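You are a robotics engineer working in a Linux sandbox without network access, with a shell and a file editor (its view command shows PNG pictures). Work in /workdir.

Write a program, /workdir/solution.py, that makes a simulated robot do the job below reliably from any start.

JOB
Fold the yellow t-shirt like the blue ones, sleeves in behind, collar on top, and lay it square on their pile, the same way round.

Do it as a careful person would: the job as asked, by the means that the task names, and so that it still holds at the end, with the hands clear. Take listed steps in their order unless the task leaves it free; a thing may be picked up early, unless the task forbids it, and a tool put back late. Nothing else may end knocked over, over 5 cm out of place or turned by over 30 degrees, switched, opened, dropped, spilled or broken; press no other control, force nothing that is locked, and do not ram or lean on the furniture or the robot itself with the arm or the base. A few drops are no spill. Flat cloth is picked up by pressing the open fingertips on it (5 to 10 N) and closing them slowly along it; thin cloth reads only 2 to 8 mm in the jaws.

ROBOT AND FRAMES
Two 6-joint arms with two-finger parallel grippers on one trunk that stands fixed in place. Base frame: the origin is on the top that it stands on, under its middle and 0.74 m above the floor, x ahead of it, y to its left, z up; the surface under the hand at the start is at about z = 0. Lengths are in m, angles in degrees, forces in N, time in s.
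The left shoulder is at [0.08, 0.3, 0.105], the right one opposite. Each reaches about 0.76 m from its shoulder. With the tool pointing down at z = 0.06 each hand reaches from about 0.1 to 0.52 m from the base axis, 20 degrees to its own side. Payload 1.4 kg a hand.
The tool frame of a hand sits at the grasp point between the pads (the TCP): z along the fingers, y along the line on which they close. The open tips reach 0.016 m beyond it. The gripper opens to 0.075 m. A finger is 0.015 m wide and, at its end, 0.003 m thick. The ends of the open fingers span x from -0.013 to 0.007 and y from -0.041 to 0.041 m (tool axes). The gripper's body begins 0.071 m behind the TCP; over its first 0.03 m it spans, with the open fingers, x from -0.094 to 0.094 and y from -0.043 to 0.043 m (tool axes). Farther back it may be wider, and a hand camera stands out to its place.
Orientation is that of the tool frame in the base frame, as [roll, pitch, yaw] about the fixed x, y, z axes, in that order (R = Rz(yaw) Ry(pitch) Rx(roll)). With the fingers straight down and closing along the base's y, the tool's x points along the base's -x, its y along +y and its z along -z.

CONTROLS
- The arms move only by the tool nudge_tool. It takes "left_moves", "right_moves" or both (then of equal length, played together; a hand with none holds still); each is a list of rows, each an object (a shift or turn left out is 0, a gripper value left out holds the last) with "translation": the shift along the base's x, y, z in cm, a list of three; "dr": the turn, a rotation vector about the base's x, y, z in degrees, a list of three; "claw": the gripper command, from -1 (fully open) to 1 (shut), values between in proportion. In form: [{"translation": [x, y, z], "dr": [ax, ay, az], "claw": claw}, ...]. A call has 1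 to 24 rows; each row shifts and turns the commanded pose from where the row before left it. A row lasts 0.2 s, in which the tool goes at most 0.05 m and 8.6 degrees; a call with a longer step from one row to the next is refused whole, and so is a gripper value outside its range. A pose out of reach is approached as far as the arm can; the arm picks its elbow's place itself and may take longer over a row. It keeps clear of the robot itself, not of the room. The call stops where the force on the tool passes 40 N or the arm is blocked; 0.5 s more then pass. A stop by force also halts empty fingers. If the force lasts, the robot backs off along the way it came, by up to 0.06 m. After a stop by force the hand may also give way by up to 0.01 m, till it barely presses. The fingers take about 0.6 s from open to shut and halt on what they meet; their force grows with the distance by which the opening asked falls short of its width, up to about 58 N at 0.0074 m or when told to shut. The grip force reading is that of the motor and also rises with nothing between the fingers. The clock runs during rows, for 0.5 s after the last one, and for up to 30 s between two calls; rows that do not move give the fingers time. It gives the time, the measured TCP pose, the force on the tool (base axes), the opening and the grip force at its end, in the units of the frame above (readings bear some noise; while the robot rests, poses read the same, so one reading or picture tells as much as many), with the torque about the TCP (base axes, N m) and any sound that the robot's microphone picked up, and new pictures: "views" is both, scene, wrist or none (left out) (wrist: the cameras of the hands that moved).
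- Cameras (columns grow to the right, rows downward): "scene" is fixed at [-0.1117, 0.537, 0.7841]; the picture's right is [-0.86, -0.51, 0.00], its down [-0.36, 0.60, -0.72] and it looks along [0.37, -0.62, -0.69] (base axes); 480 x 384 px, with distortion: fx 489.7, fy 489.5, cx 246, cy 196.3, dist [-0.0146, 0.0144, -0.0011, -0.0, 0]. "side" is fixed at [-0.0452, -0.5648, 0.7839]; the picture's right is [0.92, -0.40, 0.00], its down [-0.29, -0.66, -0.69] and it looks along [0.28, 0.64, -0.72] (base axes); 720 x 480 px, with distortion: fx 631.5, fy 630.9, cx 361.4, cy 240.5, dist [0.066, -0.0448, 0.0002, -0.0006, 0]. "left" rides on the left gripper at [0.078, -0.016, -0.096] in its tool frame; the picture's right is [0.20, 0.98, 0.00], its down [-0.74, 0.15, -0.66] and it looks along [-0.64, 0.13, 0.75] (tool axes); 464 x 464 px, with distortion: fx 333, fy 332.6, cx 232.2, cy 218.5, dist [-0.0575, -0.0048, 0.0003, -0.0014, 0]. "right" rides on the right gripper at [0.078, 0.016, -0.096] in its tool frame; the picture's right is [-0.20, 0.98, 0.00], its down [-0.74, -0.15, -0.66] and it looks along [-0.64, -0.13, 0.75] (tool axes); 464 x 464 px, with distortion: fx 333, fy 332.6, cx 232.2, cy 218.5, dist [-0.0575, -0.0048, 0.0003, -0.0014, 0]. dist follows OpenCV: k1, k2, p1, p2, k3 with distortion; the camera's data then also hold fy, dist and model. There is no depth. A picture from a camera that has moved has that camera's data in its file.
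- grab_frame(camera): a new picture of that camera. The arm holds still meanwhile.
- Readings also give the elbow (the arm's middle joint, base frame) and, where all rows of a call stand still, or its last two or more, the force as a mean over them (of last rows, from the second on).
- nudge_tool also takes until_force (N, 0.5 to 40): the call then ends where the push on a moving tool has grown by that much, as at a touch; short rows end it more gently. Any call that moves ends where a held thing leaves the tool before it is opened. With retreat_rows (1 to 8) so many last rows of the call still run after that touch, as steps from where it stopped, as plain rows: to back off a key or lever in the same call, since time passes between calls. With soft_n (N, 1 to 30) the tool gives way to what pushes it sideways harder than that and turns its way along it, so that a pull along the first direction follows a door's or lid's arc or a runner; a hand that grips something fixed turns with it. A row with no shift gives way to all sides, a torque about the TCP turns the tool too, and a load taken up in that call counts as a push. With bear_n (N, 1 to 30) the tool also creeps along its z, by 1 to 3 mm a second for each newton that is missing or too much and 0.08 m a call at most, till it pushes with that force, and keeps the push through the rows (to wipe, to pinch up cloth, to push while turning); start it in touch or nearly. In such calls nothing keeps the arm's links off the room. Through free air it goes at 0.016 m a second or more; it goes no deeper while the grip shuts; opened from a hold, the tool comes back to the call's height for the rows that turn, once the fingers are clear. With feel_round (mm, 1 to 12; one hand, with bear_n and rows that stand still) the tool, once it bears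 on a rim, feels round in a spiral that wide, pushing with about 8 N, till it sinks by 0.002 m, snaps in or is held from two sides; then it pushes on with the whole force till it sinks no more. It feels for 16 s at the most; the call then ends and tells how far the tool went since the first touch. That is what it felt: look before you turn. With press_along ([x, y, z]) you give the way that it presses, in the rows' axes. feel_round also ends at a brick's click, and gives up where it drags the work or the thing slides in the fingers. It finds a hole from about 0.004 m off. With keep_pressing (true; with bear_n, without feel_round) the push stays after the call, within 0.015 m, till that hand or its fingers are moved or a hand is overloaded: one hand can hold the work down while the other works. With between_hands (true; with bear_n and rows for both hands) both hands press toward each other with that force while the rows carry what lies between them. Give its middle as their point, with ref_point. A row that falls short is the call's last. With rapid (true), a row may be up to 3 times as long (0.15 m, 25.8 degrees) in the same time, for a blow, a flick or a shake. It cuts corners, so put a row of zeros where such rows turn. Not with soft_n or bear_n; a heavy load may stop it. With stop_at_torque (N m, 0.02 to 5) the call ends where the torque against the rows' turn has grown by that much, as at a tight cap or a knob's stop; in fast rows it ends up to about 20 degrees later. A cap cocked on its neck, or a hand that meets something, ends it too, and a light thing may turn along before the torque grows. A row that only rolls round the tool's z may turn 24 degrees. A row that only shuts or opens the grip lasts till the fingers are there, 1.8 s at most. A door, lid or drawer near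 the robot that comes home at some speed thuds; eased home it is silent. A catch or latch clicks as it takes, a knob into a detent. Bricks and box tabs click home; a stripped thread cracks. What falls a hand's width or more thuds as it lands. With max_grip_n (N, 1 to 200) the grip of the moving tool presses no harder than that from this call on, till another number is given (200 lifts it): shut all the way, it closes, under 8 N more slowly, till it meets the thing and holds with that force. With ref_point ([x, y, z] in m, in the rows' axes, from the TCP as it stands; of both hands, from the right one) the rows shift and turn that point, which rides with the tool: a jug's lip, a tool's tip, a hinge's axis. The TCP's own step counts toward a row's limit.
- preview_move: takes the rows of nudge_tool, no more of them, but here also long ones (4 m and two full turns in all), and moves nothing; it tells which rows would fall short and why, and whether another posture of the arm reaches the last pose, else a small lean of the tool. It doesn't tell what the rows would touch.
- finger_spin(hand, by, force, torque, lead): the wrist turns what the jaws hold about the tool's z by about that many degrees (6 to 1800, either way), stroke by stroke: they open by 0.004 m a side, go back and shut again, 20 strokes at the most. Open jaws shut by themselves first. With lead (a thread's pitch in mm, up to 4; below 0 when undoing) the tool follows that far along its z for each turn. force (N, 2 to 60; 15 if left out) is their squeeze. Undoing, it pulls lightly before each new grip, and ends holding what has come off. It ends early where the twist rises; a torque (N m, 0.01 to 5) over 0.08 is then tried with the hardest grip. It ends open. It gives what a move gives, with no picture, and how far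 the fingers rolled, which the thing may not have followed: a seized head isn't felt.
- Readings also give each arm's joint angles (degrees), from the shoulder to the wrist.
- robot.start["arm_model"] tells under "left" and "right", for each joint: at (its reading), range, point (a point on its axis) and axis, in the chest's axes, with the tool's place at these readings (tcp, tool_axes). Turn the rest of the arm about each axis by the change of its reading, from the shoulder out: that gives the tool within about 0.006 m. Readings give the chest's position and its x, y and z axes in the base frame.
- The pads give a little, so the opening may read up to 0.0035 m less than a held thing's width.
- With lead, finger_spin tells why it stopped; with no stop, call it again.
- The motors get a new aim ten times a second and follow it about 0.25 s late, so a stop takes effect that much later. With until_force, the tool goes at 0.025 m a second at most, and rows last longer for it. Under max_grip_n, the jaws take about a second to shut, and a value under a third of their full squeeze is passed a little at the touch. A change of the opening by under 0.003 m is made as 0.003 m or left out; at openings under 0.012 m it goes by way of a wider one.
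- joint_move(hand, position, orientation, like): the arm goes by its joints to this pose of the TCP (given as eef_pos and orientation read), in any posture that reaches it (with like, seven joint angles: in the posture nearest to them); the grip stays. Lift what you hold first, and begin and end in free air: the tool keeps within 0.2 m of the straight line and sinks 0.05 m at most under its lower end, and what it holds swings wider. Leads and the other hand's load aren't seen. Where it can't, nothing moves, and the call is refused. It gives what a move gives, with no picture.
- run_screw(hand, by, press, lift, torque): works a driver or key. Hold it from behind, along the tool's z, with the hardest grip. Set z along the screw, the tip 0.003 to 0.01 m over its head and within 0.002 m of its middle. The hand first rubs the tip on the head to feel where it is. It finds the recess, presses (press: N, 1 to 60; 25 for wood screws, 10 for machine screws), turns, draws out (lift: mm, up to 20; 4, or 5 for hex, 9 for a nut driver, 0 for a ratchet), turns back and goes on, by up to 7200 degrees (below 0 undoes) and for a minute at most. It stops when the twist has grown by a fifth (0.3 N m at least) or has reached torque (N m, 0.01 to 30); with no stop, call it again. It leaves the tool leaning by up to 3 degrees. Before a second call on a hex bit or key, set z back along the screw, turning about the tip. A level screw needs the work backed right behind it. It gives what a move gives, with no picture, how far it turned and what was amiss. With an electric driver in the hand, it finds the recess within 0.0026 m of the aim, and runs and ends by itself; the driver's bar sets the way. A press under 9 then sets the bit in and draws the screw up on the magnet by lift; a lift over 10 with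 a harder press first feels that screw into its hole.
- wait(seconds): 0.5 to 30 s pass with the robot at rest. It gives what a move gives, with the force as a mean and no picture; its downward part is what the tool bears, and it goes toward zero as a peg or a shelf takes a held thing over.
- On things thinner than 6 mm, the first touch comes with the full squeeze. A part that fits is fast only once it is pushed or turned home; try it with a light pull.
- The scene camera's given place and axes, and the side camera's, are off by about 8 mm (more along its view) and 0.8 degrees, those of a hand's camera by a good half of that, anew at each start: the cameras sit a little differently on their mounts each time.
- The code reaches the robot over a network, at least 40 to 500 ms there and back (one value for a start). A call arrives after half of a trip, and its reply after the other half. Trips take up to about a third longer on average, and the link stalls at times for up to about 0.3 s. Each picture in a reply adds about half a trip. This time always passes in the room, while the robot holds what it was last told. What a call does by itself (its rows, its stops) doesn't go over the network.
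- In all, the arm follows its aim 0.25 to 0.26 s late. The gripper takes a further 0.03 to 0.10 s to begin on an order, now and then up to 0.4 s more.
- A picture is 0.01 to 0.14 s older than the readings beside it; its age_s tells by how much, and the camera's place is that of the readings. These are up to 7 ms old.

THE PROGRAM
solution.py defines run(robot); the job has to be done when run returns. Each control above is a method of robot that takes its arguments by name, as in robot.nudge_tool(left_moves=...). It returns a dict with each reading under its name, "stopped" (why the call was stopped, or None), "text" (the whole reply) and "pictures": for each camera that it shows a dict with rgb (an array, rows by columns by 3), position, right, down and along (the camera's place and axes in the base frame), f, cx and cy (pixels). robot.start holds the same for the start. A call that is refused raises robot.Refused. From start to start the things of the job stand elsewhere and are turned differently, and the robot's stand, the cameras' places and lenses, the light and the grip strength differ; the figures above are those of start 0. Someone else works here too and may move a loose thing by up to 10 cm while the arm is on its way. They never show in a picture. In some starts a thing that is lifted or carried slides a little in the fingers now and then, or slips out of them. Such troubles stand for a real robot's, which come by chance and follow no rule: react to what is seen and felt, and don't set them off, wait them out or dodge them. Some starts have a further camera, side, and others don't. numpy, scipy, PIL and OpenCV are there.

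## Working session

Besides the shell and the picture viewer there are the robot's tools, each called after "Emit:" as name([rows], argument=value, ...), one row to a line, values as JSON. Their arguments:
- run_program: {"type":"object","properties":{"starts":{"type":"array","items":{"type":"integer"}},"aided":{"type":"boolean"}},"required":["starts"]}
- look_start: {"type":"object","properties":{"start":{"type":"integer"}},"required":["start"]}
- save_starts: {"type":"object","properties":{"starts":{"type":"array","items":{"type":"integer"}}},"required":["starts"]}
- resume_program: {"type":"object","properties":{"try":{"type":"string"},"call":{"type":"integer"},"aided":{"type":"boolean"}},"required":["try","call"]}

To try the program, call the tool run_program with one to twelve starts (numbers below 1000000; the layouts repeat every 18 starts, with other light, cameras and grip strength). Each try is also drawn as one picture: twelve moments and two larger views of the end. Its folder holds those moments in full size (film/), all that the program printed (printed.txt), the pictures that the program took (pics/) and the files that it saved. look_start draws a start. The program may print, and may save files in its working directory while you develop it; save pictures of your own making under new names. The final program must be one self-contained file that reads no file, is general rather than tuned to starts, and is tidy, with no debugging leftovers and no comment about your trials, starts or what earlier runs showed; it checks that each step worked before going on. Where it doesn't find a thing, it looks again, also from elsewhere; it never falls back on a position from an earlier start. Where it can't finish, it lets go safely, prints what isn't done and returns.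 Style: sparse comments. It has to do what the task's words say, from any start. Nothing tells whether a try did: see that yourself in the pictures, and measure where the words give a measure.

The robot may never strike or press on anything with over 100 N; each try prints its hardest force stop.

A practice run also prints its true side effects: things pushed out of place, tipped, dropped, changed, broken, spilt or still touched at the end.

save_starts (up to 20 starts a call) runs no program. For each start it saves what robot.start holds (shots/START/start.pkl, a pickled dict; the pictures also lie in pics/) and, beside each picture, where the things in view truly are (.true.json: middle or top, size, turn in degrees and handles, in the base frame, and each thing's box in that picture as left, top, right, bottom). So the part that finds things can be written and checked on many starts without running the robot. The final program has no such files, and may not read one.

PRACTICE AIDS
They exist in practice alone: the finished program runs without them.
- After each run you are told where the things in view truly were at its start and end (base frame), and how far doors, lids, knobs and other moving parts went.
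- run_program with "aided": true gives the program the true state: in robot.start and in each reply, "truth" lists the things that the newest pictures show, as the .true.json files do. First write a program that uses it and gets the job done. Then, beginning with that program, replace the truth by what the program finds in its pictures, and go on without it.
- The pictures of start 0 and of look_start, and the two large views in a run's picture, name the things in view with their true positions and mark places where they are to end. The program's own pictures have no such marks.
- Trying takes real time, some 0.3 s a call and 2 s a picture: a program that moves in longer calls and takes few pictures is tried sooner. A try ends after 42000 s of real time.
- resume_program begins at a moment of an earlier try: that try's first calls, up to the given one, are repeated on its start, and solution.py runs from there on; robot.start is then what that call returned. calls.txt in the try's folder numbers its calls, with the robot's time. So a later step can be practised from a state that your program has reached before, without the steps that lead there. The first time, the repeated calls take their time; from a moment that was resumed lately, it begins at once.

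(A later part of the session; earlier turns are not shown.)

```bash
cd /workdir && cat src/e_shirt.py src/f_job.py
```

```text
# The t-shirt. Its own coordinates run across from the middle and up from the hem.

HALF = np.array([(.143, 0), (.143, .215), (.185, .205), (.228, .285), (.125, .348), (.048, .383), (0, .372)])
OUTLINE = np.vstack([HALF, HALF[-2::-1] * (-1, 1)])
BODY = np.delete(OUTLINE, [2, 3, 9, 10], 0)
CENTRE = np.array([0, .19])
HEM_CORNER, CUFF, PRINT = HALF[0], HALF[3], np.array([0, .232])
POINTS = {(name, s): (HALF[i] * (s, 1), unit(inward) * (s, 1)) for s in (1, -1) for name, i, inward in (
    ('hem', 0, (-1, 1)), ('cuff', 3, (-7, -2)), ('shoulder', 4, (-1, -2)), ('neck', 5, (0, -1)))}
SHEET = np.array([.33, 0])


def along(polygon, step):
    ends = np.vstack([polygon, polygon[:1]])
    run = np.r_[0, np.cumsum(dist(ends[1:], ends[:-1]))]
    return np.stack([np.interp(np.arange(0, run[-1], step), run, c) for c in ends.T], -1)


def rim(mask):
    contours = cv2.findContours(mask.astype(np.uint8), cv2.RETR_EXTERNAL, cv2.CHAIN_APPROX_NONE)[0]
    return ORIGIN + CELL * max(contours, key=len)[:, 0, ::-1]


def rotated(p, a):
    c, s = np.cos(a), np.sin(a)
    return np.stack([c * p[..., 0] - s * p[..., 1], s * p[..., 0] + c * p[..., 1]], -1)


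IN_SHIRT, IN_BODY = (depth_in(fill(polygon - CENTRE + SHEET)) for polygon in (OUTLINE, BODY))
STITCHES = np.vstack([along(OUTLINE, .03), OUTLINE]) - CENTRE
BULKS = GRID[::20, ::20][IN_SHIRT[::20, ::20] > 0] - SHEET
SURE = np.where(lookup(IN_BODY, STITCHES + SHEET) > -.015, 1, .5)


def cover(p, normal, offset):
    """How far inside the cloth from the other side of a fold a point of the t-shirt lies."""
    p = p - CENTRE
    return lookup(IN_SHIRT, p - 2 * (p @ normal - offset) * normal + SHEET)


def exposure(p, normal, offset):
    return .02 if abs((p - CENTRE) @ normal - offset) < .03 else -cover(p, normal, offset)


class Shape:
    """What the cameras show of the t-shirt from above, and how each point of its rim could be pinched."""

    def __init__(self, rig, views, height=None):
        maps = [Colours(v, height or rig.ground(GRID) + .005) for v in views]
        self.seen = sum(m.seen for m in maps)
        votes = sum((m.yellow > .22) & m.seen for m in maps)
        against = sum((m.yellow <= .22) & (m.light > 3.1) & m.seen for m in maps)
        mask = (votes > 0) & (against <= self.seen // 4) & morph(rig.table, cv2.MORPH_DILATE, .1)
        mask = largest(morph(morph(mask, cv2.MORPH_OPEN, .002), cv2.MORPH_CLOSE, .004))
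        self.mask = ndimage.binary_fill_holes(mask)
        self.points, self.depth = GRID[self.mask], depth_in(self.mask)
        self.area = len(self.points) * CELL ** 2
        self.hidden = (self.seen == 0) & (self.depth > -.01)
        red = sum((m.red > .5) & (m.light > 2.8) & m.seen for m in maps) > .3 * self.seen
        self.print = GRID[morph(red & (self.depth > .002), cv2.MORPH_OPEN, .002)]
        self.printed = len(self.print) > 25
        plain = [m.seen & (self.depth > .012) & (m.yellow > .22) for m in maps]
        shading = sum(abs(blur(m.light, 1.5, k) - blur(m.light, 6, k)) * k for m, k in zip(maps, plain))
        self.wrinkles = shading.sum() / (np.sum(plain) + 1)
        if self.area:
            self.rim, self.middle = rim(self.mask), self.points.mean(0)
            soft = blur(self.mask, 10)
            self.bluntness = lookup(soft, self.rim)
            self.inward = unit(lookup(np.stack(np.gradient(soft), -1), self.rim))
            self.risk = .1 * rig.hazard(self.rim, self.inward)

    def shun(self, places):
        for p in places:
            self.risk += .05 * (dist(self.rim, p) < .025)

    def grasp(self, cost, bias=0.):
        """The pinch at the point of the rim that costs least."""
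        i = (cost + self.risk).argmin()
        return Grasp(self.rim[i], unit(self.inward[i] + bias))

    def grasp_tip(self, near, out, within=.04, bias=0.):
        """The pinch near a place at the point that stands out farthest in a direction."""
        return self.grasp(2 * hinge(dist(self.rim, near) - within) - (self.rim - near) @ out, bias)


class Lie:
    """The t-shirt's outline, shrunk by wrinkles and with at most one fold, fitted to a shape."""

    def __init__(self, shape, anchors=()):
        self.shape, rng = shape, np.random.default_rng(0)
        self.edge = shape.rim[np.linspace(0, len(shape.rim) - 1, 56).astype(int)]
        self.anchors = list(anchors) + ([(PRINT, shape.print.mean(0))] if shape.printed else [])
        turns = np.radians(range(0, 360, 12))
        X = np.array([(0, 0, a, b, d, .97, .97) for a, b, d in product(turns, turns, (0, .03, .06, .09, .12, .16))]
                     + [(0, 0, a, 0, .3, s, s) for a in turns for s in (.88, .97)])
        seeds = []
        for x in X[np.argsort(self.misfit(X, .03))[:600]]:
            if all(abs(wrap(x[2] - x[3] - s[2] + s[3])) > .4 or abs(x[4] - s[4]) > .05 for s in seeds):
                seeds.append(x)
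        X = np.array(seeds[:24])
        for spread in .88 ** np.arange(28):
            trials = X[:, None] + spread * rng.normal(size=(len(X), 60, 7)) * (.012, .012, .12, .15, .018, .025, .025)
            trials[:, 0] = X
            cost = self.misfit(trials, .015 + .015 * spread)
            X = trials[np.arange(len(X)), cost.argmin(1)][np.argsort(cost.min(1))[:max(4, int(34 * spread))]]
        self.error = self.misfit(X[0], .015)
        self.origin, self.turn, self.normal, self.offset, self.size = (a[0] for a in self.unpack(X[0]))
        self.flap = ((BULKS * self.size) @ self.normal > self.offset).mean()

    def unpack(self, X):
        X = X[..., None, :]
        normal, offset, turn, size = heading(X[..., 3]), X[..., 4], X[..., 2] - X[..., 3], X[..., 5:]
        beyond = dot(BULKS, normal) - offset
        alone = 1 - .5 * (lookup(IN_SHIRT, BULKS - 2 * beyond[..., None] * normal + SHEET) > 0)
        middle = ((BULKS - 2 * hinge(beyond)[..., None] * normal) * alone[..., None]).sum(-2) / alone.sum(-1)[..., None]
        return self.shape.middle + X[..., :2] - rotated(middle[..., None, :], turn), turn, normal, offset, size

    def misfit(self, X, scale):
        origin, turn, normal, offset, size = self.unpack(X)

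        def laid(p):
            p = p * size
            return origin + rotated(p - 2 * hinge(dot(p, normal) - offset)[..., None] * normal, turn)

        def loss(e):
            return np.log1p((e / scale) ** 2).mean(-1)

        p = rotated(self.edge - origin, -turn)
        room = offset - dot(p, normal)
        both = p / size + SHEET, (p + 2 * room[..., None] * normal) / size + SHEET
        shirt, body = (np.minimum(room, np.maximum(*(lookup(f, q) for q in both))) for f in (IN_SHIRT, IN_BODY))
        total = loss(np.maximum(hinge(-shirt) + .5 * hinge(shirt), body)) + loss(.11 * (size[..., 0, :] - 1))
        total += loss(hinge(-lookup(self.shape.depth, laid(STITCHES))) * SURE)
        if self.anchors:
            own, places = np.moveaxis(self.anchors, 1, 0)
            total += .15 * np.minimum(*(loss(hinge(dist(laid(own * (s, 1) - CENTRE), places) - .03)) for s in (1, -1)))
        return scale * np.sqrt(total)

    def place(self, p):
        p = (p - CENTRE) * self.size
        return self.origin + rotated(p - 2 * hinge(p @ self.normal - self.offset)[..., None] * self.normal, self.turn)

    def exposure(self, p):
        return exposure(p, self.normal, self.offset)

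    def face(self):
        """1 if the main part lies front up, -1 if front down, 0 if that can't be told."""
        beyond = (PRINT - CENTRE) @ self.normal - self.offset
        if abs(beyond) < .03 or not self.shape.printed and cover(PRINT, self.normal, self.offset) > -.015:
            return 0
        return (1 if self.shape.printed else -1) * (1 if beyond < 0 else -1)

    def grasp(self, name):
        """A grasp at a named point and the point of the t-shirt that it holds, or None if that isn't free."""
        own, inward = POINTS[name]
        place = self.place(own)
        out = unit(place - self.place(own + .01 * inward))
        edge = self.shape.tip(place, out)
        if dist(edge, place) > .05 or self.exposure(own + .015 * inward) < .01:
            return None
        return self.shape.grasp(edge), own + inward * (BITE + np.clip(.7 * (place - edge) @ out, 0, .02))


# The job: spread the t-shirt face down, fold in both sides, fold the hem onto the collar, turn it over onto the pile.

class Frame:
    """Axes on the table; also takes arrays of them."""

    def __init__(self, origin, u, v):
        self.origin, self.u, self.v = origin, u, v

    def __call__(self, p):
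        return self.origin + self.direction(p)

    def __getitem__(self, i):
        return Frame(self.origin[i], self.u[i], self.v[i])

    def direction(self, d):
        return d[0] * self.u + d[1] * self.v

    def own(self, p):
        return (p - self.origin) @ np.array([self.u, self.v]).T


def upright(origin, v):
    return Frame(origin, -across(v), v)


def lay_frames():
    """Every way to lay a held edge down: its middle, its direction from right to left, and the way the cloth trails."""
    x, y, a, s = (g.ravel() for g in np.meshgrid(np.arange(.06, .6, .02), np.arange(-.44, .45, .02),
                                                 np.radians(np.arange(-30, 211, 10)), (1, -1)))
    return Frame(np.c_[x, y], heading(a), s[:, None] * across(heading(a)))


def lattice(width, first, last):
    return list(product(np.linspace(-.5, .5, 5) * width, np.linspace(first, last, 7)))


def mirrored(p, on, normal):
    return p - 2 * ((p - on) @ normal) * normal


class Job:
    def __init__(self, robot):
        self.rig = Rig(robot)
        self.place, self.anchors, self.released, self.moves = None, [], [], 0
        self.folds = (.08, .093) if VARIANT['two'] else (.067, .097)

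    def observe(self, radius=.28, height=None):
        rig = self.rig
        views = rig.look(dist(GRID, self.place) < radius)
        for _ in range(4):
            shape = Shape(rig, views, height)
            if shape.area < .01:
                region = rig.table
            elif len(views) == 2:
                region = shape.depth > -.04
            elif shape.hidden.sum() > 25 and len(views) < 8:
                region = morph(shape.hidden, cv2.MORPH_DILATE, .025)
            else:
                break
            views += rig.look(region, views)
        else:
            raise Unfinished('the yellow t-shirt was not found')
        pile = Pile(views, rig.table)
        if pile.whole and abs(np.sort(pile.size) - np.sort(rig.pile.size)).max() < .012 and not shape.mask[
                morph(pile.mask, cv2.MORPH_DILATE, .008)].any():
            pile.way = max((pile.way, -pile.way, across(pile.way), -across(pile.way)), key=rig.pile.way.dot)
            pile.size, rig.pile = rig.pile.size, pile
        self.place = shape.middle
        note(self, views, shape)
        return shape

    def floor(self, frame, points):
        """How unfit the table is under these points."""
        rig = self.rig
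        stand = (dist(GRID, 0) < .07) | (abs(GRID[..., 0] - .06) < .05) & (abs(abs(GRID[..., 1]) - .31) < .11)
        field = blur(600 * hinge(.01 - depth_in(rig.table)) + 25 * rig.ground(GRID, .015) / Pile.HEIGHT
                     + 40 * (stand | morph(rig.clutter, cv2.MORPH_DILATE, .03)), 4)
        return np.mean([lookup(field, frame(p)) for p in points], 0)

    def side_fold(self, s):
        """A point of the line on which one side is folded in, and that line's outward normal."""
        hem, top = self.folds
        return np.array([s * hem, 0]), unit((s * .365, hem - top))

    def folding_cost(self, shirt):
        """How hard it is to fold a t-shirt that lies in this frame and to bring it to the pile."""
        cost = 3 * self.floor(shirt, lattice(.19, 0, .38)) + self.floor(
            shirt, [p * (s, 1) for s in (1, -1) for p in (*HALF[:5], np.array([.143, .1]), np.array([.17, .28]))])
        for s in (1, -1):
            ends = [POINTS[name, s][0] - (s * BITE, 0) for name in ('hem', 'cuff')]
            cost = cost + easiest(([shirt(p) for p in ends], [shirt.u] * 2),
                                  ([shirt(mirrored(p, *self.side_fold(s))) for p in ends], [shirt.u] * 2))
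        if VARIANT['two']:
            cost = cost + easiest(*(([shirt((s * .075, v)) for s in (1, -1)], [shirt.v] * 2) for v in (.01, .35)))
        else:
            cost = cost + easiest(*(([shirt((0, v))], [shirt.v]) for v in (.01, .36)))
        return cost + 3 * np.minimum(*(self.carrying_cost(h, shirt((0, .2)), shirt.v)[0] for h in HANDS))

    def carrying_cost(self, h, held, v):
        pile = self.rig.pile
        end = pile.middle - .08 * pile.way
        roll, turn = wrist_turn(h, held, v, end, angle(pile.way) - angle(-v))
        return roll + reach_cost(h, held, v) + reach_cost(h, end, pile.way) + reach_cost(h, end + .15 * pile.way), turn

    def laying_cost(self, frames, grasps, span, length):
        ends = [frames((SIDE[h] * span / 2, 0)) for h in grasps]
        cost = holding_cost(tuple(grasps), ends, [frames.direction((-SIDE[h] * span, .4)) for h in grasps])
        starts = [p + (length + .05) * frames.v for p in ends]
        for h, p in zip(grasps, starts):
            r = dist(p, foot(h)[:2])
            cost += (hinge(r - .58) / .03) ** 2 + (hinge(.24 - r) / .03) ** 2 + (hinge(.07 - p[:, 0]) / .03) ** 2
        if len(grasps) == 2:
            cost += crossing_cost(*starts) + .3 * self.swing(grasps, frames.u) ** 2
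        return cost

    @staticmethod
    def swing(grasps, u):
        return wrap(angle(u) - np.pi / 2) - wrap(angle(grasps['left'].held - grasps['right'].held) - np.pi / 2)

    @staticmethod
    def assign(grasps, *later):
        stations = [([g.held for g in grasps], [g.inward for g in grasps]), *later]
        hands = min(choices(len(grasps)), key=lambda hands: sum(holding_cost(hands, *s) for s in stations) + sum(
            dist(g.held, foot(h)[:2]) for h, g in zip(hands, grasps)))
        return {h: grasps[hands.index(h)] for h in HANDS if h in hands}

    def act(self, grasps, path, **style):
        self.moves += 1
        if self.moves > MOST_MOVES:
            raise Unfinished('the t-shirt could not be folded neatly and stacked')
        done = self.rig.handle(grasps, path, **style)
        if done is not None:
            self.released = [p[:2] for p, _ in path[-1].values()]
        return done

    def lay(self, grasps, span, length, frame):
        """Lifts the cloth till it hangs free, then draws it down onto the table."""
        two = len(grasps) == 2
        middle = np.mean([g.held for g in grasps.values()], 0)
        half = (grasps['left'].held - grasps['right'].held) / 2 if two else 0 * frame.u
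        swing = self.swing(grasps, frame.u) if two else 0
        start, top, path = frame((0, length + .05)), length + .03, []

        def add(m, z, t):
            arm = heading(angle(half) + swing * t) * (dist(half, 0) * (1 - t) + span / 2 * t)
            path.append({})
            for h, g in grasps.items():
                goal = frame.direction((-.7 * SIDE[h] * two, 1))
                twist = swing + wrap(angle(goal) - angle(g.inward) - swing, np.pi)
                jaws, p = rotated(g.inward, twist * t), m + SIDE[h] * arm
                path[-1][h] = at(p, max(z, self.rig.ground(p, .03) + .01)), jaws * np.sign(jaws @ goal if z < .02 else 1)

        for t in np.linspace(0, 1, 6)[1:]:
            add(middle + (start - middle) * t ** 1.5, .05 + (top - .05) * min(1, 1.25 * t), t)
        for t in np.linspace(0, 1, 6)[1:]:
            add(start + (frame((0, .045)) - start) * t, top + (.035 - top) * t, 1)
        add(frame.origin, .01, 1)
        done = self.act(grasps, path)
        if done is not None:
            self.place = frame((0, length / 2))
        return done

    def lay_out(self, grasps, span, length):
        """Lays the cloth where both hands can get at its corners."""
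        frames = lay_frames()
        cost = self.laying_cost(frames, grasps, span, length) + 1.5 * dist(frames((0, length / 2)), (.27, 0))
        cost += self.floor(frames, lattice(max(.17, .85 * span), .01, length))
        pairs = [[(s * (span / 2 + .02), 0), (s * .115, .275)] for s in (1, -1)] if span else [[(0, 0), (0, length)]]
        for pair in pairs:
            cost += easiest(([frames(p) for p in pair], [None] * 2))
        log('LAY', 'span %.3f cost %.1f' % (span, cost.min()))
        return self.lay(grasps, span, length, frames[cost.argmin()])

    def plan_side_lay(self, lie, s):
        """Cost, grasps, span and frame for hanging the t-shirt from one side's hem corner and cuff, or None."""
        found = [lie.grasp((name, s)) for name in ('hem', 'cuff')]
        if not all(found):
            return None
        (first, hem), (second, cuff) = found
        grasps = self.assign([first, second])
        line = unit(cuff - hem) * (1 if grasps['left'] is second else -1)
        own = Frame((hem + cuff) / 2, line, across(line) * np.sign(across(line) @ (CENTRE - hem)))
        frames, span = lay_frames(), dist(hem, cuff)
        shirts = Frame(frames(own.own(np.zeros(2))), *(frames.direction(own.own(own.origin + d)) for d in np.eye(2)))
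        cost = self.laying_cost(frames, grasps, span, .41) + self.folding_cost(shirts)
        cost += 12 * (dot(across(shirts.u), shirts.v) * lie.face() > 0)
        best = cost.argmin()
        messy = any(dist(g.edge, p) < .06 for g in grasps.values() for p in self.released)
        total = cost[best] + 4 * messy + easiest(([first.held, second.held], [first.inward, second.inward]))
        return total, grasps, span, frames[best], [(p, shirts[best](p)) for p in (hem, cuff)]

    def hang_by_side(self, lie):
        plans = [plan for plan in (self.plan_side_lay(lie, s) for s in (1, -1)) if plan and plan[0] < 70]
        if plans:
            cost, grasps, span, frame, anchors = min(plans, key=lambda plan: plan[0])
            log('SIDE LAY cost %.1f span %.3f face' % (cost, span), lie.face(), frame.origin, frame.u, frame.v)
            if self.lay(grasps, span, .41, frame):
                self.anchors = anchors
        return bool(plans)

    def hang_by_pair(self, lie):
        """Hangs the t-shirt from two known points, such that one side's hem corner and cuff come to lie free."""
        found = [g for g in map(lie.grasp, POINTS) if g]
        options = []
        for (first, a), (second, b) in combinations(found, 2):
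            normal = across(unit(b - a))
            free = max(min(exposure(POINTS[name, s][0], normal, (a - CENTRE) @ normal) for name in ('hem', 'cuff'))
                       for s in (1, -1))
            again = sum(dist(g.edge, p) < .05 for g in (first, second) for p in self.released)
            cost = easiest(([first.held, second.held], [first.inward, second.inward]))
            if dist(a, b) > .22 and free > .012 and cost < 25:
                length = abs((OUTLINE - a) @ normal).max()
                options.append((cost + 5 * again ** 2 - 100 * min(free, .05), [first, second], dist(a, b), length))
        if options:
            _, grasps, span, length = min(options, key=lambda o: o[0])
            log('PAIR')
            self.lay_out(self.assign(grasps), min(span, .425), length)
        return bool(options)

    def hang_by_tips(self, shape):
        """The end that hangs lowest is a corner, and what hangs lowest from a corner is the one opposite."""
        cost = .3 * shape.bluntness() + self.rig.ground(shape.rim, .04) + .004 * np.minimum(
            *(reach_cost(h, shape.rim) for h in HANDS))
        if not self.released:
            return self.lay_out(self.assign([shape.grasp(shape.rim[cost.argmin()])]), 0, .42)
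        near = shape.rim[(dist(shape.rim, self.released[0]) + cost).argmin()]
        far = shape.rim[(cost - np.min([dist(shape.rim, p) for p in self.released], 0)).argmin()]
        ends = [shape.grasp(p) for p in (near, far)]
        log('TIPS', 'length %.3f' % dist(near, far))
        if len(self.released) == 1 and dist(near, far) > (.35 if self.drapes > 1 else .415) and easiest(
                ([g.held for g in ends], [g.inward for g in ends])) < 25:
            return self.lay_out(self.assign(ends), min(dist(near, far) - .008, .425), .27)
        return self.lay_out(self.assign(ends[1:]), 0, .44)

    def spread(self, shape):
        """Works on till the t-shirt lies flat and face down. Returns its shape and frame."""
        self.drapes, side_lays = 0, 0
        while True:
            lie, self.anchors = Lie(shape, self.anchors), []
            known = lie.error < .012 and shape.area > .056
            v = heading(lie.turn + np.pi / 2)
            shirt = upright(lie.origin - v * CENTRE[1] * lie.size[1], v)
            log('LIE area %.3f error %.1f flap %.2f size' % (shape.area, 1000 * lie.error, lie.flap), lie.size, 'print', len(shape.print), 'face', lie.face())
            if known and not shape.printed and lie.flap < .1 and lie.size.min() > .88 and self.folding_cost(shirt) < 60:
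                return shape, shirt
            if known and (self.hang_by_side(lie) or self.hang_by_pair(lie)):
                self.drapes = 0
            elif self.hang_by_tips(shape):
                self.drapes = self.drapes + 1 if len(self.released) == 1 else 0
            shape = self.observe()

    def fold_over(self, grasps, on, normal, height):
        """Takes the grasped points over a line, to their mirror images."""
        ends = [mirrored(g.held, on, normal) for g in grasps]
        grasps = self.assign(grasps, (ends, [mirrored(g.inward, 0, normal) for g in grasps]))
        path = []
        for t in np.linspace(0, 1, 7)[1:]:
            path.append({})
            for h, g in grasps.items():
                d, goal = (g.held - on) @ normal, mirrored(g.inward, 0, normal)
                p, jaws = g.held - 2 * t * d * normal, rotated(g.inward, t * wrap(angle(goal) - angle(g.inward), np.pi))
                z = max(self.rig.ground(g.held) * (1 - t), self.rig.ground(p, .02)) + height + .9 * d * np.sin(np.pi * t)
                path[-1][h] = at(p, z), jaws * np.sign(jaws @ goal if t == 1 else 1)
        return self.act(grasps, path, pace=.025)

    def fold_side(self, shape, shirt, s):
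        on, normal = self.side_fold(s)
        on, normal = shirt(on), shirt.direction(normal)
        grasps = [shape.grasp(shape.tip(shirt(POINTS[name, s][0]), shirt.direction(out), .055), -.6 * normal)
                  for name, out in (('hem', (s * .75, -.66)), ('cuff', (s * .96, .27)))]
        log('FOLD SIDE', s, [shirt.own(g.edge) for g in grasps])
        return self.fold_over(grasps, on, normal, .011)

    def strip(self, shape, shirt):
        """The frame of the folded cloth, set on its lower edge, with its edges at every centimetre up from there."""
        for _ in range(2):
            u, v = shirt.own(shape.points).T
            levels = np.arange(np.percentile(v, 2), np.percentile(v, 97), .01)
            edges = np.array([np.percentile(u[abs(v - level) < .006], (0, 100)) for level in levels])
            inner = slice(2, -2)
            slope, middle = np.polyfit(levels[inner], edges[inner].mean(1), 1)
            low, high = np.percentile(v[abs(u - middle - slope * v) < .055], (.3, 99.7))
            shirt = upright(shirt((middle + slope * low, low)), shirt.direction(unit((slope, 1))))
        log('STRIP length %.3f' % (high - low), '\n', edges[::3].T)
        return shirt, high - low, edges

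    def fold(self, shape, shirt):
        sides = sorted((1, -1), key=lambda s: min(dist(shirt((s * .15, .15)), p) for p in self.released))
        for s in sides:
            for _ in range(3):
                done = self.fold_side(shape, shirt, s)
                shape = self.observe(.26)
                if done is not None:
                    break
        shirt, length, edges = self.strip(shape, shirt)
        for _ in range(3):
            if VARIANT['two']:
                grasps = [Grasp(shape.rim[dist(shape.rim, shirt((s * .062, -.01))).argmin()], shirt.v, at(-.36 * s * shirt.u, -1))
                          for s in (1, -1)]
            else:
                grasps = [Grasp(shape.rim[dist(shape.rim, shirt((0, -.01))).argmin()], shirt.v)]
            log('HALF')
            done = self.fold_over(grasps, shirt((0, length - .204)), -shirt.v, .02)
            shape = self.observe(.2)
            if done is not None:
                break
        return shape, shirt

    def stack(self, shape, shirt):
        rig = self.rig
        packet, length, edges = self.strip(shape, shirt)
        grasp = Grasp(packet.origin, packet.v)
        h = min(HANDS, key=lambda h: self.carrying_cost(h, grasp.held, packet.v)[0])
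        cost, turn = self.carrying_cost(h, grasp.held, packet.v)
        way, hang, top = rig.pile.way, length - BITE, Pile.HEIGHT
        end = rig.pile.middle - way * (length / 2 - BITE)
        log('CARRY', h, 'cost %.1f turn %.0f' % (cost, np.degrees(turn)))
        lifted, start = grasp.held + .6 * hang * packet.v, end + (hang + .015) * way
        stops = [(at(grasp.held + (lifted - grasp.held) * t ** 1.5, .02 + (hang + .03) * t), packet.v) for t in (.33, .67, 1)]
        stops += [(at(lifted + (start - lifted) * t, hang + top + .035), rotated(packet.v, turn * t)) for t in np.linspace(0, 1, 6)[1:]]
        stops += [(at(start + (end + .03 * way - start) * t, top + hang + (.035 - hang) * t), -way) for t in (0, .33, .67, 1)]
        stops += [(at(end, top + .016), way)]
        done = self.act({h: grasp}, [{h: stop} for stop in stops], pace=.03, turn=15)
        if done is not None:
            self.place = rig.pile.middle
        shape = self.observe(.2, top + .008 if done else None)
        if done is None:
            return self.stack(shape, packet)
        self.strip(shape, upright(rig.pile.middle, way))
        log('ON PILE', np.percentile(upright(rig.pile.middle, way).own(shape.points), (0, 1, 99, 100), axis=0).T)

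    def work(self):
        shape = Shape(self.rig, self.rig.survey())
        self.place = shape.middle if shape.area else np.array([.3, 0])
        self.stack(*self.fold(*self.spread(self.observe(.2))))
```

```bash
cd /workdir && cat dev/devlog.py dev/x3.py dev/fake3.py dev/fk.sh dev/ops.sh dev/sheet.py dev/c13.py dev/c18.py dev/c26.py mk2.sh; ls runs
```

```text
import os, pickle, time
LOG = open('log.txt', 'w', buffering=1)
START = int(os.getcwd().split('start')[-1].split('_')[0]) if 'start' in os.getcwd() else 0
np.set_printoptions(suppress=True, linewidth=190, precision=3)
T0 = time.time()


def log(*a):
    print(*a, file=LOG)


def true_shirt(rig):
    return next((t for t in rig.reply.get('truth', []) if 'yellow' in t['name']), None)


def dump(name, rig, views, **more):
    vs = [dict(v.__dict__, rgb=cv2.imencode('.png', v.rgb)[1], open=np.packbits(v.open)) for v in views]
    pickle.dump(dict(views=vs, truth=true_shirt(rig), errors=rig.errors, table=np.packbits(rig.table), commanded=rig.commanded,
                     pile=rig.pile and (rig.pile.middle, rig.pile.way, rig.pile.size), **more), open(name + '.pkl', 'wb'))


class Spy:
    def __init__(s, robot):
        s.robot, s.start, s.Refused = robot, robot.start, robot.Refused

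    def __getattr__(s, name):
        def call(**kw):
            t = time.time()
            if name == 'nudge_tool' and kw.get('views') == 'none' and any(r['claw'] > .9 for h in HANDS for r in kw.get(h + '_moves', [])):
                kw['views'] = 'scene'
            r = getattr(s.robot, name)(**kw)
            if name == 'preview_move' and 'every' not in r['text']:
                log('  PREVIEW', r['text'][:230])
            if name == 'joint_move':
                log('  JOINT MOVE', np.array(kw['position']), r[kw['hand'] + '_eef_pos'], r['clock'])
            if name == 'nudge_tool':
                log('  %4.0f +%3.0fs t=%.1f n=%d' % (t - T0, time.time() - t, r['clock'], len(kw.get('left_moves') or kw.get('right_moves'))),
                    *['%s %s F%s op %.4f %.0f' % (h[0], np.array(r[h + '_eef_pos']), np.round(r[h + '_wrist_force']).astype(int), r[h + '_opening'], r[h + '_grip_force']) for h in HANDS],
                    r['stopped'] or '', *[l[:200] for l in r['text'].split('\n') if 'reach' in l or 'sound' in l])
            return r
        return call


MOST_MOVES = 12
VARIANT.update(pinned=START // 18 % 2, sweep=START // 36 % 2, two=START // 72 % 2)


def note(job, views, shape):
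    job.count = getattr(job, 'count', -1) + 1
    t = true_shirt(job.rig)
    log('NOTE', job.count, 'views', len(views), 'hidden', shape.hidden.sum(), 'cpu %.0f' % time.process_time(), t and (t['lies_open'], t['top_z']))
    dump('step%d' % job.count, job.rig, views, anchors=job.anchors, released=job.released, centre=shape.middle, clutter=np.packbits(job.rig.clutter))


def run(robot):
    job = Job(Spy(robot))
    try:
        job.work()
    except Unfinished as why:
        print(why)
    except Exception:
        import traceback
        log(traceback.format_exc())
        print(traceback.format_exc()[-300:])
"""Stand-in with an origami cloth, to catch crashes and bad plans before a slow try."""
import sys,os,pickle,json,time,glob,numpy as np
st=int(sys.argv[1]); os.makedirs(f'/tmp/f_start{st}',exist_ok=True); os.chdir(f'/tmp/f_start{st}')
for f in glob.glob('*'): os.remove(f)
exec(compile(open('/workdir/solution.py').read(),'/workdir/solution.py','exec'))
L=st%18; FAULT=float(sys.argv[2]) if len(sys.argv)>2 else 0
def truth(s):
    T={}
    for c in ('side','scene'):
        for t in json.load(open(f'/workdir/shots/{s}/pics/000_{c}.true.json'))['things']: T[(t['name'],tuple(t['centre']))]=t
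    return list(T.values())
class Fake:
    class Refused(Exception): pass
    def __init__(s):
        s.start=pickle.load(open(f'/workdir/shots/{L}/start.pkl','rb')); s.st=dict(s.start); s.T=truth(L)
        s.rng=rng=np.random.default_rng(st); n=blur(rng.normal(size=GRID.shape[:2]),2.5)*.8
        table=(GRID[...,0]<.64)&(abs(GRID[...,1])<.42)
        for f in glob.glob('/workdir/runs/0*/survey.pkl'):
            if int(f.split('start')[1].split('/')[0].split('_')[0])%18==L: table=depth_in(np.unpackbits(pickle.load(open(f,'rb'))['table'])[:table.size].reshape(table.shape)>0)>-.01
        s.tex=np.clip(np.array([200,150,95.])*np.exp(n)[...,None],0,255).astype(np.uint8); s.tex[~table]=(120,115,110)
        p=max([t for t in s.T if 'blue' in t['name']],key=lambda t:t['centre'][2]); s.w=w=heading(np.radians(p['yaw']+90)); s.pc=np.array(p['centre'][:2]); d=GRID-s.pc
        s.top=0*s.tex; s.top[(abs(d@w)<.092)&(abs(d@across(w))<.082)]=(90,115,160); s.top[(abs(dist(d,w*.09)-.05)<.004)&(d@w<.092)]=(50,65,100)
        s.y=dict(next(t for t in s.T if 'yellow' in t['name']))
        s.M=GRID[fill(OUTLINE-CENTRE+SHEET)]-SHEET+CENTRE; s.X=np.array(s.y['centre'][:2])+rotated((s.M-CENTRE)*.5,rng.uniform(0,7)); s.up=0*s.M[:,0]-1; s.z=0*s.up; s.onpile=False
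        s.pose={h:forward(h,np.delete(s.start[h+'_joint angles'],2))[:2] for h in HANDS}; s.p0=dict(s.pose); s.claw={h:-1 for h in HANDS}; s.trail=[]; s.held={}
        s.start=s.reply(list(s.start['pictures']))
    def reply(s,cams):
        r=dict(s.st,stopped=None,text='',pictures={},truth=[s.y])
        for h in HANDS:
            p,R=s.pose[h]; r[h+'_joint angles']=np.insert(inverse(h,p,R),2,0).tolist(); r[h+'_eef_pos']=p.tolist(); r[h+'_opening']=max(.003*(h in s.held),(1-s.claw[h])*.0375)
        if not cams: return r
        tex=s.tex.copy(); top=s.top.copy(); o=np.argsort(s.z,kind='stable'); col=np.where(((abs(s.M-PRINT)<(.033,.01)).all(1)&(s.up>0))[:,None],(200,60,45),(190,145,42))[o]
        for a,b in product((0,1),(0,1)):
            i=np.floor(cells(s.X[o])).astype(int)+(a,b); i=i.clip(0,(429,619)); tex[i[:,0],i[:,1]]=col; k=s.top[i[:,0],i[:,1]].any(-1)|s.onpile; top[i[k,0],i[k,1]]=col[k]
        for c in cams:
            pic=dict(s.st['pictures'][c],dist=np.zeros(5))
            if c in HANDS:
                (p,R),(p0,R0)=s.pose[c],s.p0[c]; pic['position']=p+R@R0.T@(np.array(pic['position'])-p0)
                for k in ('right','down','along'): pic[k]=R@R0.T@pic[k]
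            v,u=np.indices(pic['rgb'].shape[:2]); d=np.stack([(u-pic['cx'])/pic['f'],(v-pic['cy'])/pic['fy'],0*u+1],-1)@np.array([pic[k] for k in('right','down','along')])
            im=[]
            for t,z in ((tex,0.002),(top,.04)):
                P=cells(pic['position']-d*(pic['position'][2]-z)/np.minimum(d[...,2:],-.01)).astype(np.float32); im.append(cv2.remap(t,P[...,1],P[...,0],int(z<.01)))
            pic['rgb']=np.where(im[1].any(-1,keepdims=True),im[1],im[0]); r['pictures'][c]=pic
        return r
    def tip(s,h): return s.pose[h][0]+s.pose[h][1]@TIP
    def preview_move(s,**kw): return dict(text='every row is in reach')
    def joint_move(s,**kw): return s.reply([])
    def wait(s,**kw): return s.reply([])
    def nudge_tool(s,views='none',**kw):
        n=len(kw.get('left_moves') or kw['right_moves']); assert n<=24; worst=1; wq=0
        for i in range(n):
            for h in HANDS:
                if h+'_moves' not in kw: continue
                r=kw[h+'_moves'][i]; d=np.array(r['translation'])/100; w=np.array(r['dr']); assert dist(d,0)<=.05 and dist(w,0)<=8.6
                p,R=s.pose[h]; s.pose[h]=p+d,Rot.from_rotvec(w,degrees=True).as_matrix()@R
                if r['claw']>.97>=s.claw[h]:
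                    e=dist(s.X,s.tip(h)[:2])
                    if e.min()<.015 and s.rng.random()>FAULT:
                        k=np.nonzero(e<e.min()+.003)[0]; s.held[h]=k[s.z[k].argmax()],s.tip(h)[:2],s.pose[h][1][:2,1]
                s.claw[h]=r['claw']
            q=np.concatenate([inverse(h,*s.pose[h]) for h in HANDS]); c=clearance(q); wq=(i,n,q.round().astype(int),list(s.held)) if c<worst else wq; worst=min(worst,c)
            if s.held:
                s.trail.append(np.mean([s.tip(h) for h in s.held],0))
                if all(s.claw[h]<=.9 for h in s.held): s.dropped(np.array(s.trail)); s.trail=[]; s.held={}
        if worst<.003: print('FAKE tight',round(s.st['clock']),worst.round(3),*wq)
        s.st['clock']+=.2*n+.9
        return s.reply(HANDS if views!='none' else [])
    def dropped(s,T):
        hs=list(s.held); K=[s.held[h][0] for h in hs]; P=np.array([s.tip(h)[:2] for h in hs]); P0=np.array([s.held[h][1] for h in hs])
        if dist(P,P0).max()<.02 and T[:,2].max()<.08: return
        V=unit(T[np.nonzero(T[:,2]>T[-1,2]+.06)[0][-1] if T[:,2].max()>T[-1,2]+.06 else 0,:2]-P.mean(0))
        if dist(P.mean(0),s.pc)<.14 and len(hs)==1 and T[:,2].max()<.31:
            v=unit(s.X.mean(0)-P0[0]); v=s.held[hs[0]][2]*np.sign(s.held[hs[0]][2]@v); v=unit(v); j=unit(s.pose[hs[0]][1][:2,1]); j=j*np.sign(j@V)
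            turned=s.pose[hs[0]][1][:2,1]@V*(s.held[hs[0]][2]@v)<0; d=s.X-P0[0]
            s.X=P[0]+np.outer(d@v,j)+np.outer(d@across(v),across(j))*(-1 if turned else 1); s.onpile=True
            if turned: s.up*=-1; s.z*=-1
        elif T[:,2].max()<.21:
            if len(hs)==2:
                m=(P+P0)/2; n=across(unit(m[1]-m[0])) if dist(*m)>.2 else unit((P0-P).sum(0)); n=n*np.sign(n@(P0-P).sum(0))
            else: n=unit(P0[0]-P[0])
            e=(s.X-(P+P0).mean(0)/2)@n; k=e>0; s.X=s.X-2*np.outer(e*k,n); s.up[k]*=-1; s.z[k]=2*s.z.max()+1-s.z[k]
        elif len(hs)==1:
            d=s.M-s.M[K[0]]; a=wrap(angle(d)-angle(CENTRE-s.M[K[0]])); r=dist(d,0); b=np.arcsin(np.sin(a*7))*.13
            s.X=P[0]+np.outer(r*np.cos(b),V)+np.outer(r*np.sin(b),across(V)); s.up=0*r-1; s.z=0*r; s.onpile=False
        else:
            A,B=s.M[K]; l=unit(B-A); U=unit(P[1]-P[0]); W=across(U)*np.sign(across(U)@V); d=s.M-(A+B)/2; b=d@across(l)
            s.X=P.mean(0)+np.outer(d@l,U)+np.outer(abs(b),W); s.up=np.sign(b)*np.sign(across(U)@V); s.z=np.sign(b)*s.rng.choice((1,-1))+1.; s.onpile=False
            if abs(dist(A,B)-dist(*P))>.03: print('FAKE span',dist(A,B).round(3),dist(*P).round(3))
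    def grab_frame(s,camera): return s.reply([camera])
t=time.time(); f=Fake(); run(f); d=f.X-f.pc; k=dist(f.M,(0,.35)).argmin()
print('START',st,'clock %.0f cpu %.0f'%(f.st['clock'],time.time()-t),'u',np.percentile(d@across(f.w),(0,100)).round(3),'v',np.percentile(d@f.w,(0,100)).round(3),'collar',(d[k]@np.array([across(f.w),f.w]).T).round(3),'up',f.up[k],'top',f.z[k]==f.z.max())
#!/bin/sh
cd /workdir; echo "$@" | tr ' ' '\n' | OMP_NUM_THREADS=1 OPENBLAS_NUM_THREADS=1 xargs -P2 -I{} sh -c 'python3 dev/fake3.py {} $MISS 2>&1 | tail -6 | tr "\n" " "; echo "ops $(grep -c ^handle /tmp/f_start{}/log.txt)"'
#!/bin/sh
r=$1; shift
for s in "$@"; do echo "== $s"; awk '/^NOTE/{printf "\n%s: ",$2} /^LIE/{printf "a%s e%s f%s [%s %s p%s f%s ",$3,$5,$7,$9,$10,$(NF-2),$NF} /^(SIDE|PAIR|TIPS|FOLD|HALF|CARRY|MISSED|LOST)/{printf "%s ",$1} /^LAY/{printf "span%s ",$3} /PREVIEW/{printf "pv "} END{print ""}' /workdir/runs/${r}_start$s/log.txt | tr -d '[]'; done
exec(open('/workdir/dev/use.py').read())
run=sys.argv[1]; H=int(sys.argv[2]); cols=int(os.environ.get('C',0)); rows=[]; R=float(os.environ.get('R',.27))
for a in sys.argv[3:]:
    s,_,pick=a.partition(':')
    fs=sorted(glob.glob(f'/workdir/runs/{run}_start{s}/step*.pkl'),key=lambda f:int(f.split('step')[-1][:-4])); rows.append([])
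    if pick: fs=eval('fs[%s]'%pick.replace('_',':')) if '_' in pick else [fs[int(i)] for i in pick.split(',')]
    for f in fs:
        rig,V,d=undump(f); t=d['truth']; im=show(fused(V,rig.ground(GRID)+.008)); mark(im,t)
        c=t['centre'] if t else d.get('centre',(.3,0))
        im=crop(im,c[:2],R); im=cv2.resize(im,(H,H),interpolation=cv2.INTER_AREA if H<len(im) else cv2.INTER_CUBIC)
        cv2.putText(im,'%s.%s %s'%(s,f.split('step')[-1][:-4],d.get('what','')),(3,12),0,.42,(255,255,255),1); rows[-1].append(im)
if cols: mont([x for r in rows for x in r+[0*r[0]]*(-len(r)%cols*('P' in os.environ))],'/workdir/v/a.png',cols,H)
else: n=max(map(len,rows)); mont([x for r in rows for x in r+[0*r[0]]*(n-len(r))],'/workdir/v/a.png',n,H)
exec(open('/workdir/dev/use.py').read())
log=lambda *a:None
ims=[]
tabs={}
for f in glob.glob('/workdir/runs/0*/survey.pkl'):
    L=int(f.split('start')[1].split('/')[0].split('_')[0])%18; tabs[L]=np.unpackbits(pickle.load(open(f,'rb'))['table'])[:GRID[...,0].size].reshape(GRID.shape[:2])>0
for L in map(int,sys.argv[1:]):
  for cuff_left in (0,1):
    job=Job.__new__(Job); rig=job.rig=Rig.__new__(Rig); job.folds=(.067,.097)
    rig.table=tabs.get(L,(GRID[...,0]<.62)&(abs(GRID[...,1])<.40)); rig.clutter=rig.table&False
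    p=true_pile(L); rig.pile=Pile.__new__(Pile); rig.pile.middle=np.array(p['centre'][:2]); rig.pile.way=heading(np.radians(p['yaw']+90))
    im=np.zeros(GRID.shape[:2]+(3,),np.uint8); im[rig.table]=(150,120,80); im[rig.ground(GRID)>.01]=(60,90,200); im=show(im)
    hem,cuff=[POINTS[n,1][0]+BITE*POINTS[n,1][1] for n in('hem','cuff')]
    line = unit(cuff - hem) * (1 if cuff_left else -1)
    own = Frame((hem + cuff) / 2, line, across(line) * np.sign(across(line) @ (CENTRE - hem)))
    frames, span = lay_frames(), dist(hem, cuff)
    shirts = Frame(frames(own.own(np.zeros(2))), *(frames.direction(own.own(own.origin + d)) for d in np.eye(2)))
    grasps={'left':Grasp(np.array([.3,.15]),np.array([0,-1])),'right':Grasp(np.array([.3,-.15]),np.array([0,1]))}
    a,b=job.laying_cost(frames, grasps, span, .41),job.folding_cost(shirts)
    hand=dot(across(frames.u),frames.v)>0; txt=''
    for k,col in ((0,(0,255,255)),(1,(255,255,255))):
        c=a+b+1e3*(hand==k); i=c.argmin()
        cv2.polylines(im,[px(np.array([shirts[i](q) for q in OUTLINE]))],1,col,2); cv2.line(im,*(tuple(px(shirts[i](q)).tolist()) for q in (hem,cuff)),col,5); txt+=' %.0f+%.0f'%(a[i],b[i])
    for q in ((0,0),(.06,.3),(.06,-.3)): cv2.circle(im,tuple(px(np.array(q)).tolist()),25,(0,0,0),-1)
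    cv2.arrowedLine(im,*(tuple(px(rig.pile.middle+k*rig.pile.way).tolist()) for k in (0,.08)),(255,255,255),2)
    cv2.putText(im,'%d'%L+txt,(3,30),0,1.1,(255,255,255),2); ims.append(im[:,60:-60])
mont(ims,'/workdir/v/a.png',6,215)
exec(open('/workdir/dev/use.py').read())
th=float(sys.argv[1]); out=[]
for a in np.arange(-20,91,22):
  if (a+20)//22%2!=th: continue
  u=heading(np.radians(a)); v=across(u); print('R->L direction',a)
  for x in np.arange(.56,.11,-.04):
    row=[]
    for y in np.arange(.36,-.37,-.06):
        c=np.array([x,y]); keys={h:[key(at(c+s*.068*u,0),v,True,lean=at(-.3*s*u,-1))] for h,s in SIDE.items()}
        Q,cost=solve(keys,lambda p,s=0:0*p[...,0],MARGIN); row.append(min(cost,999)); out.append((x,y,a,cost,*Q[0]))
    print('%.2f'%x,' '.join('%3d'%r for r in row))
np.save('/tmp/pair%d.npy'%th,out)
exec(open('/workdir/dev/use.py').read())
ims=[]
for a in sys.argv[2:]:
    s,ns=a.split(':'); d=f'/workdir/runs/{sys.argv[1]}_start{s}'; rig,V0,_=undump(d+'/step0.pkl')
    if sys.argv[1]=='011':
        for v in V0: v.eye,v.axes=v.corrected(np.zeros(6),rig.errors[v.name])
        for v in V0[:2]: register(v,[np.concatenate(x) for x in zip(*map(landmarks,V0[2:]))],rig.errors[v.name])
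        marks=[np.concatenate(x) for x in zip(*map(landmarks,V0))]
    for n in ns.split(','):
        rig,V,D=undump(d+f'/step{n}.pkl'); t=time.time()
        if sys.argv[1]=='011':
            for v in V: v.eye,v.axes=v.corrected(np.zeros(6),rig.errors[v.name]); register(v,marks,rig.errors[v.name])
        t=time.time()-t; S=Shape(rig,V); L=Lie(S,D['anchors']); im=show(fused(V,rig.ground(GRID)+.005)); edge(im,S.mask,(255,255,255)); mark(im,D['truth'])
        cv2.polylines(im,[px(np.array([L.place(p) for p in along(OUTLINE,.01)]))],True,(0,0,255),1)
        for p in S.rim[S.risk>.05]: cv2.circle(im,tuple(px(p).tolist()),1,(255,0,255),-1)
        im=crop(im,S.middle,.28); cv2.putText(im,'%s.%s a%.3f e%.1f f%.2f w%.0f'%(s,n,S.area,1000*L.error,L.flap,1000*S.wrinkles),(3,12),0,.42,(255,255,255),1); cv2.putText(im,'%.2f %.2f p%d'%(*L.size,len(S.print)),(3,26),0,.42,(255,255,255),1); ims.append(im)
mont(ims,'/workdir/v/a.png',int(os.environ.get('C',6)),256); print(t)
#!/bin/sh
cd /workdir; if [ $# -gt 0 ]; then cat src/[a-y]*.py dev/devlog.py "$@" > solution.py; else cat src/*.py > solution.py; fi; python3 -m py_compile solution.py
002_start0
003_start0
004_start0
004_start16
004_start3
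004_start8
006_start1
006_start10
006_start12
006_start13
006_start14
006_start15
006_start16
006_start17
006_start3
006_start5
006_start7
006_start8
007_start0
007_start1
007_start10
007_start13
007_start14
007_start16
007_start2
007_start3
007_start6
007_start9
008_start0
008_start10
008_start20
008_start31
008_start34
008_start37
008_start45
008_start53
008_start58
008_start68
008_start69
008_start7
009_start1
009_start3
009_start5
010_start11
010_start12
010_start8
011_start107
011_start119
011_start122
011_start134
011_start136
011_start16
011_start24
011_start49
011_start57
011_start66
011_start77
011_start90
012_start0
012_start1
012_start10
012_start11
012_start2
012_start3
012_start4
012_start5
012_start6
012_start7
012_start8
012_start9
013_start12
013_start13
013_start14
013_start15
013_start16
013_start17
014_start8
```

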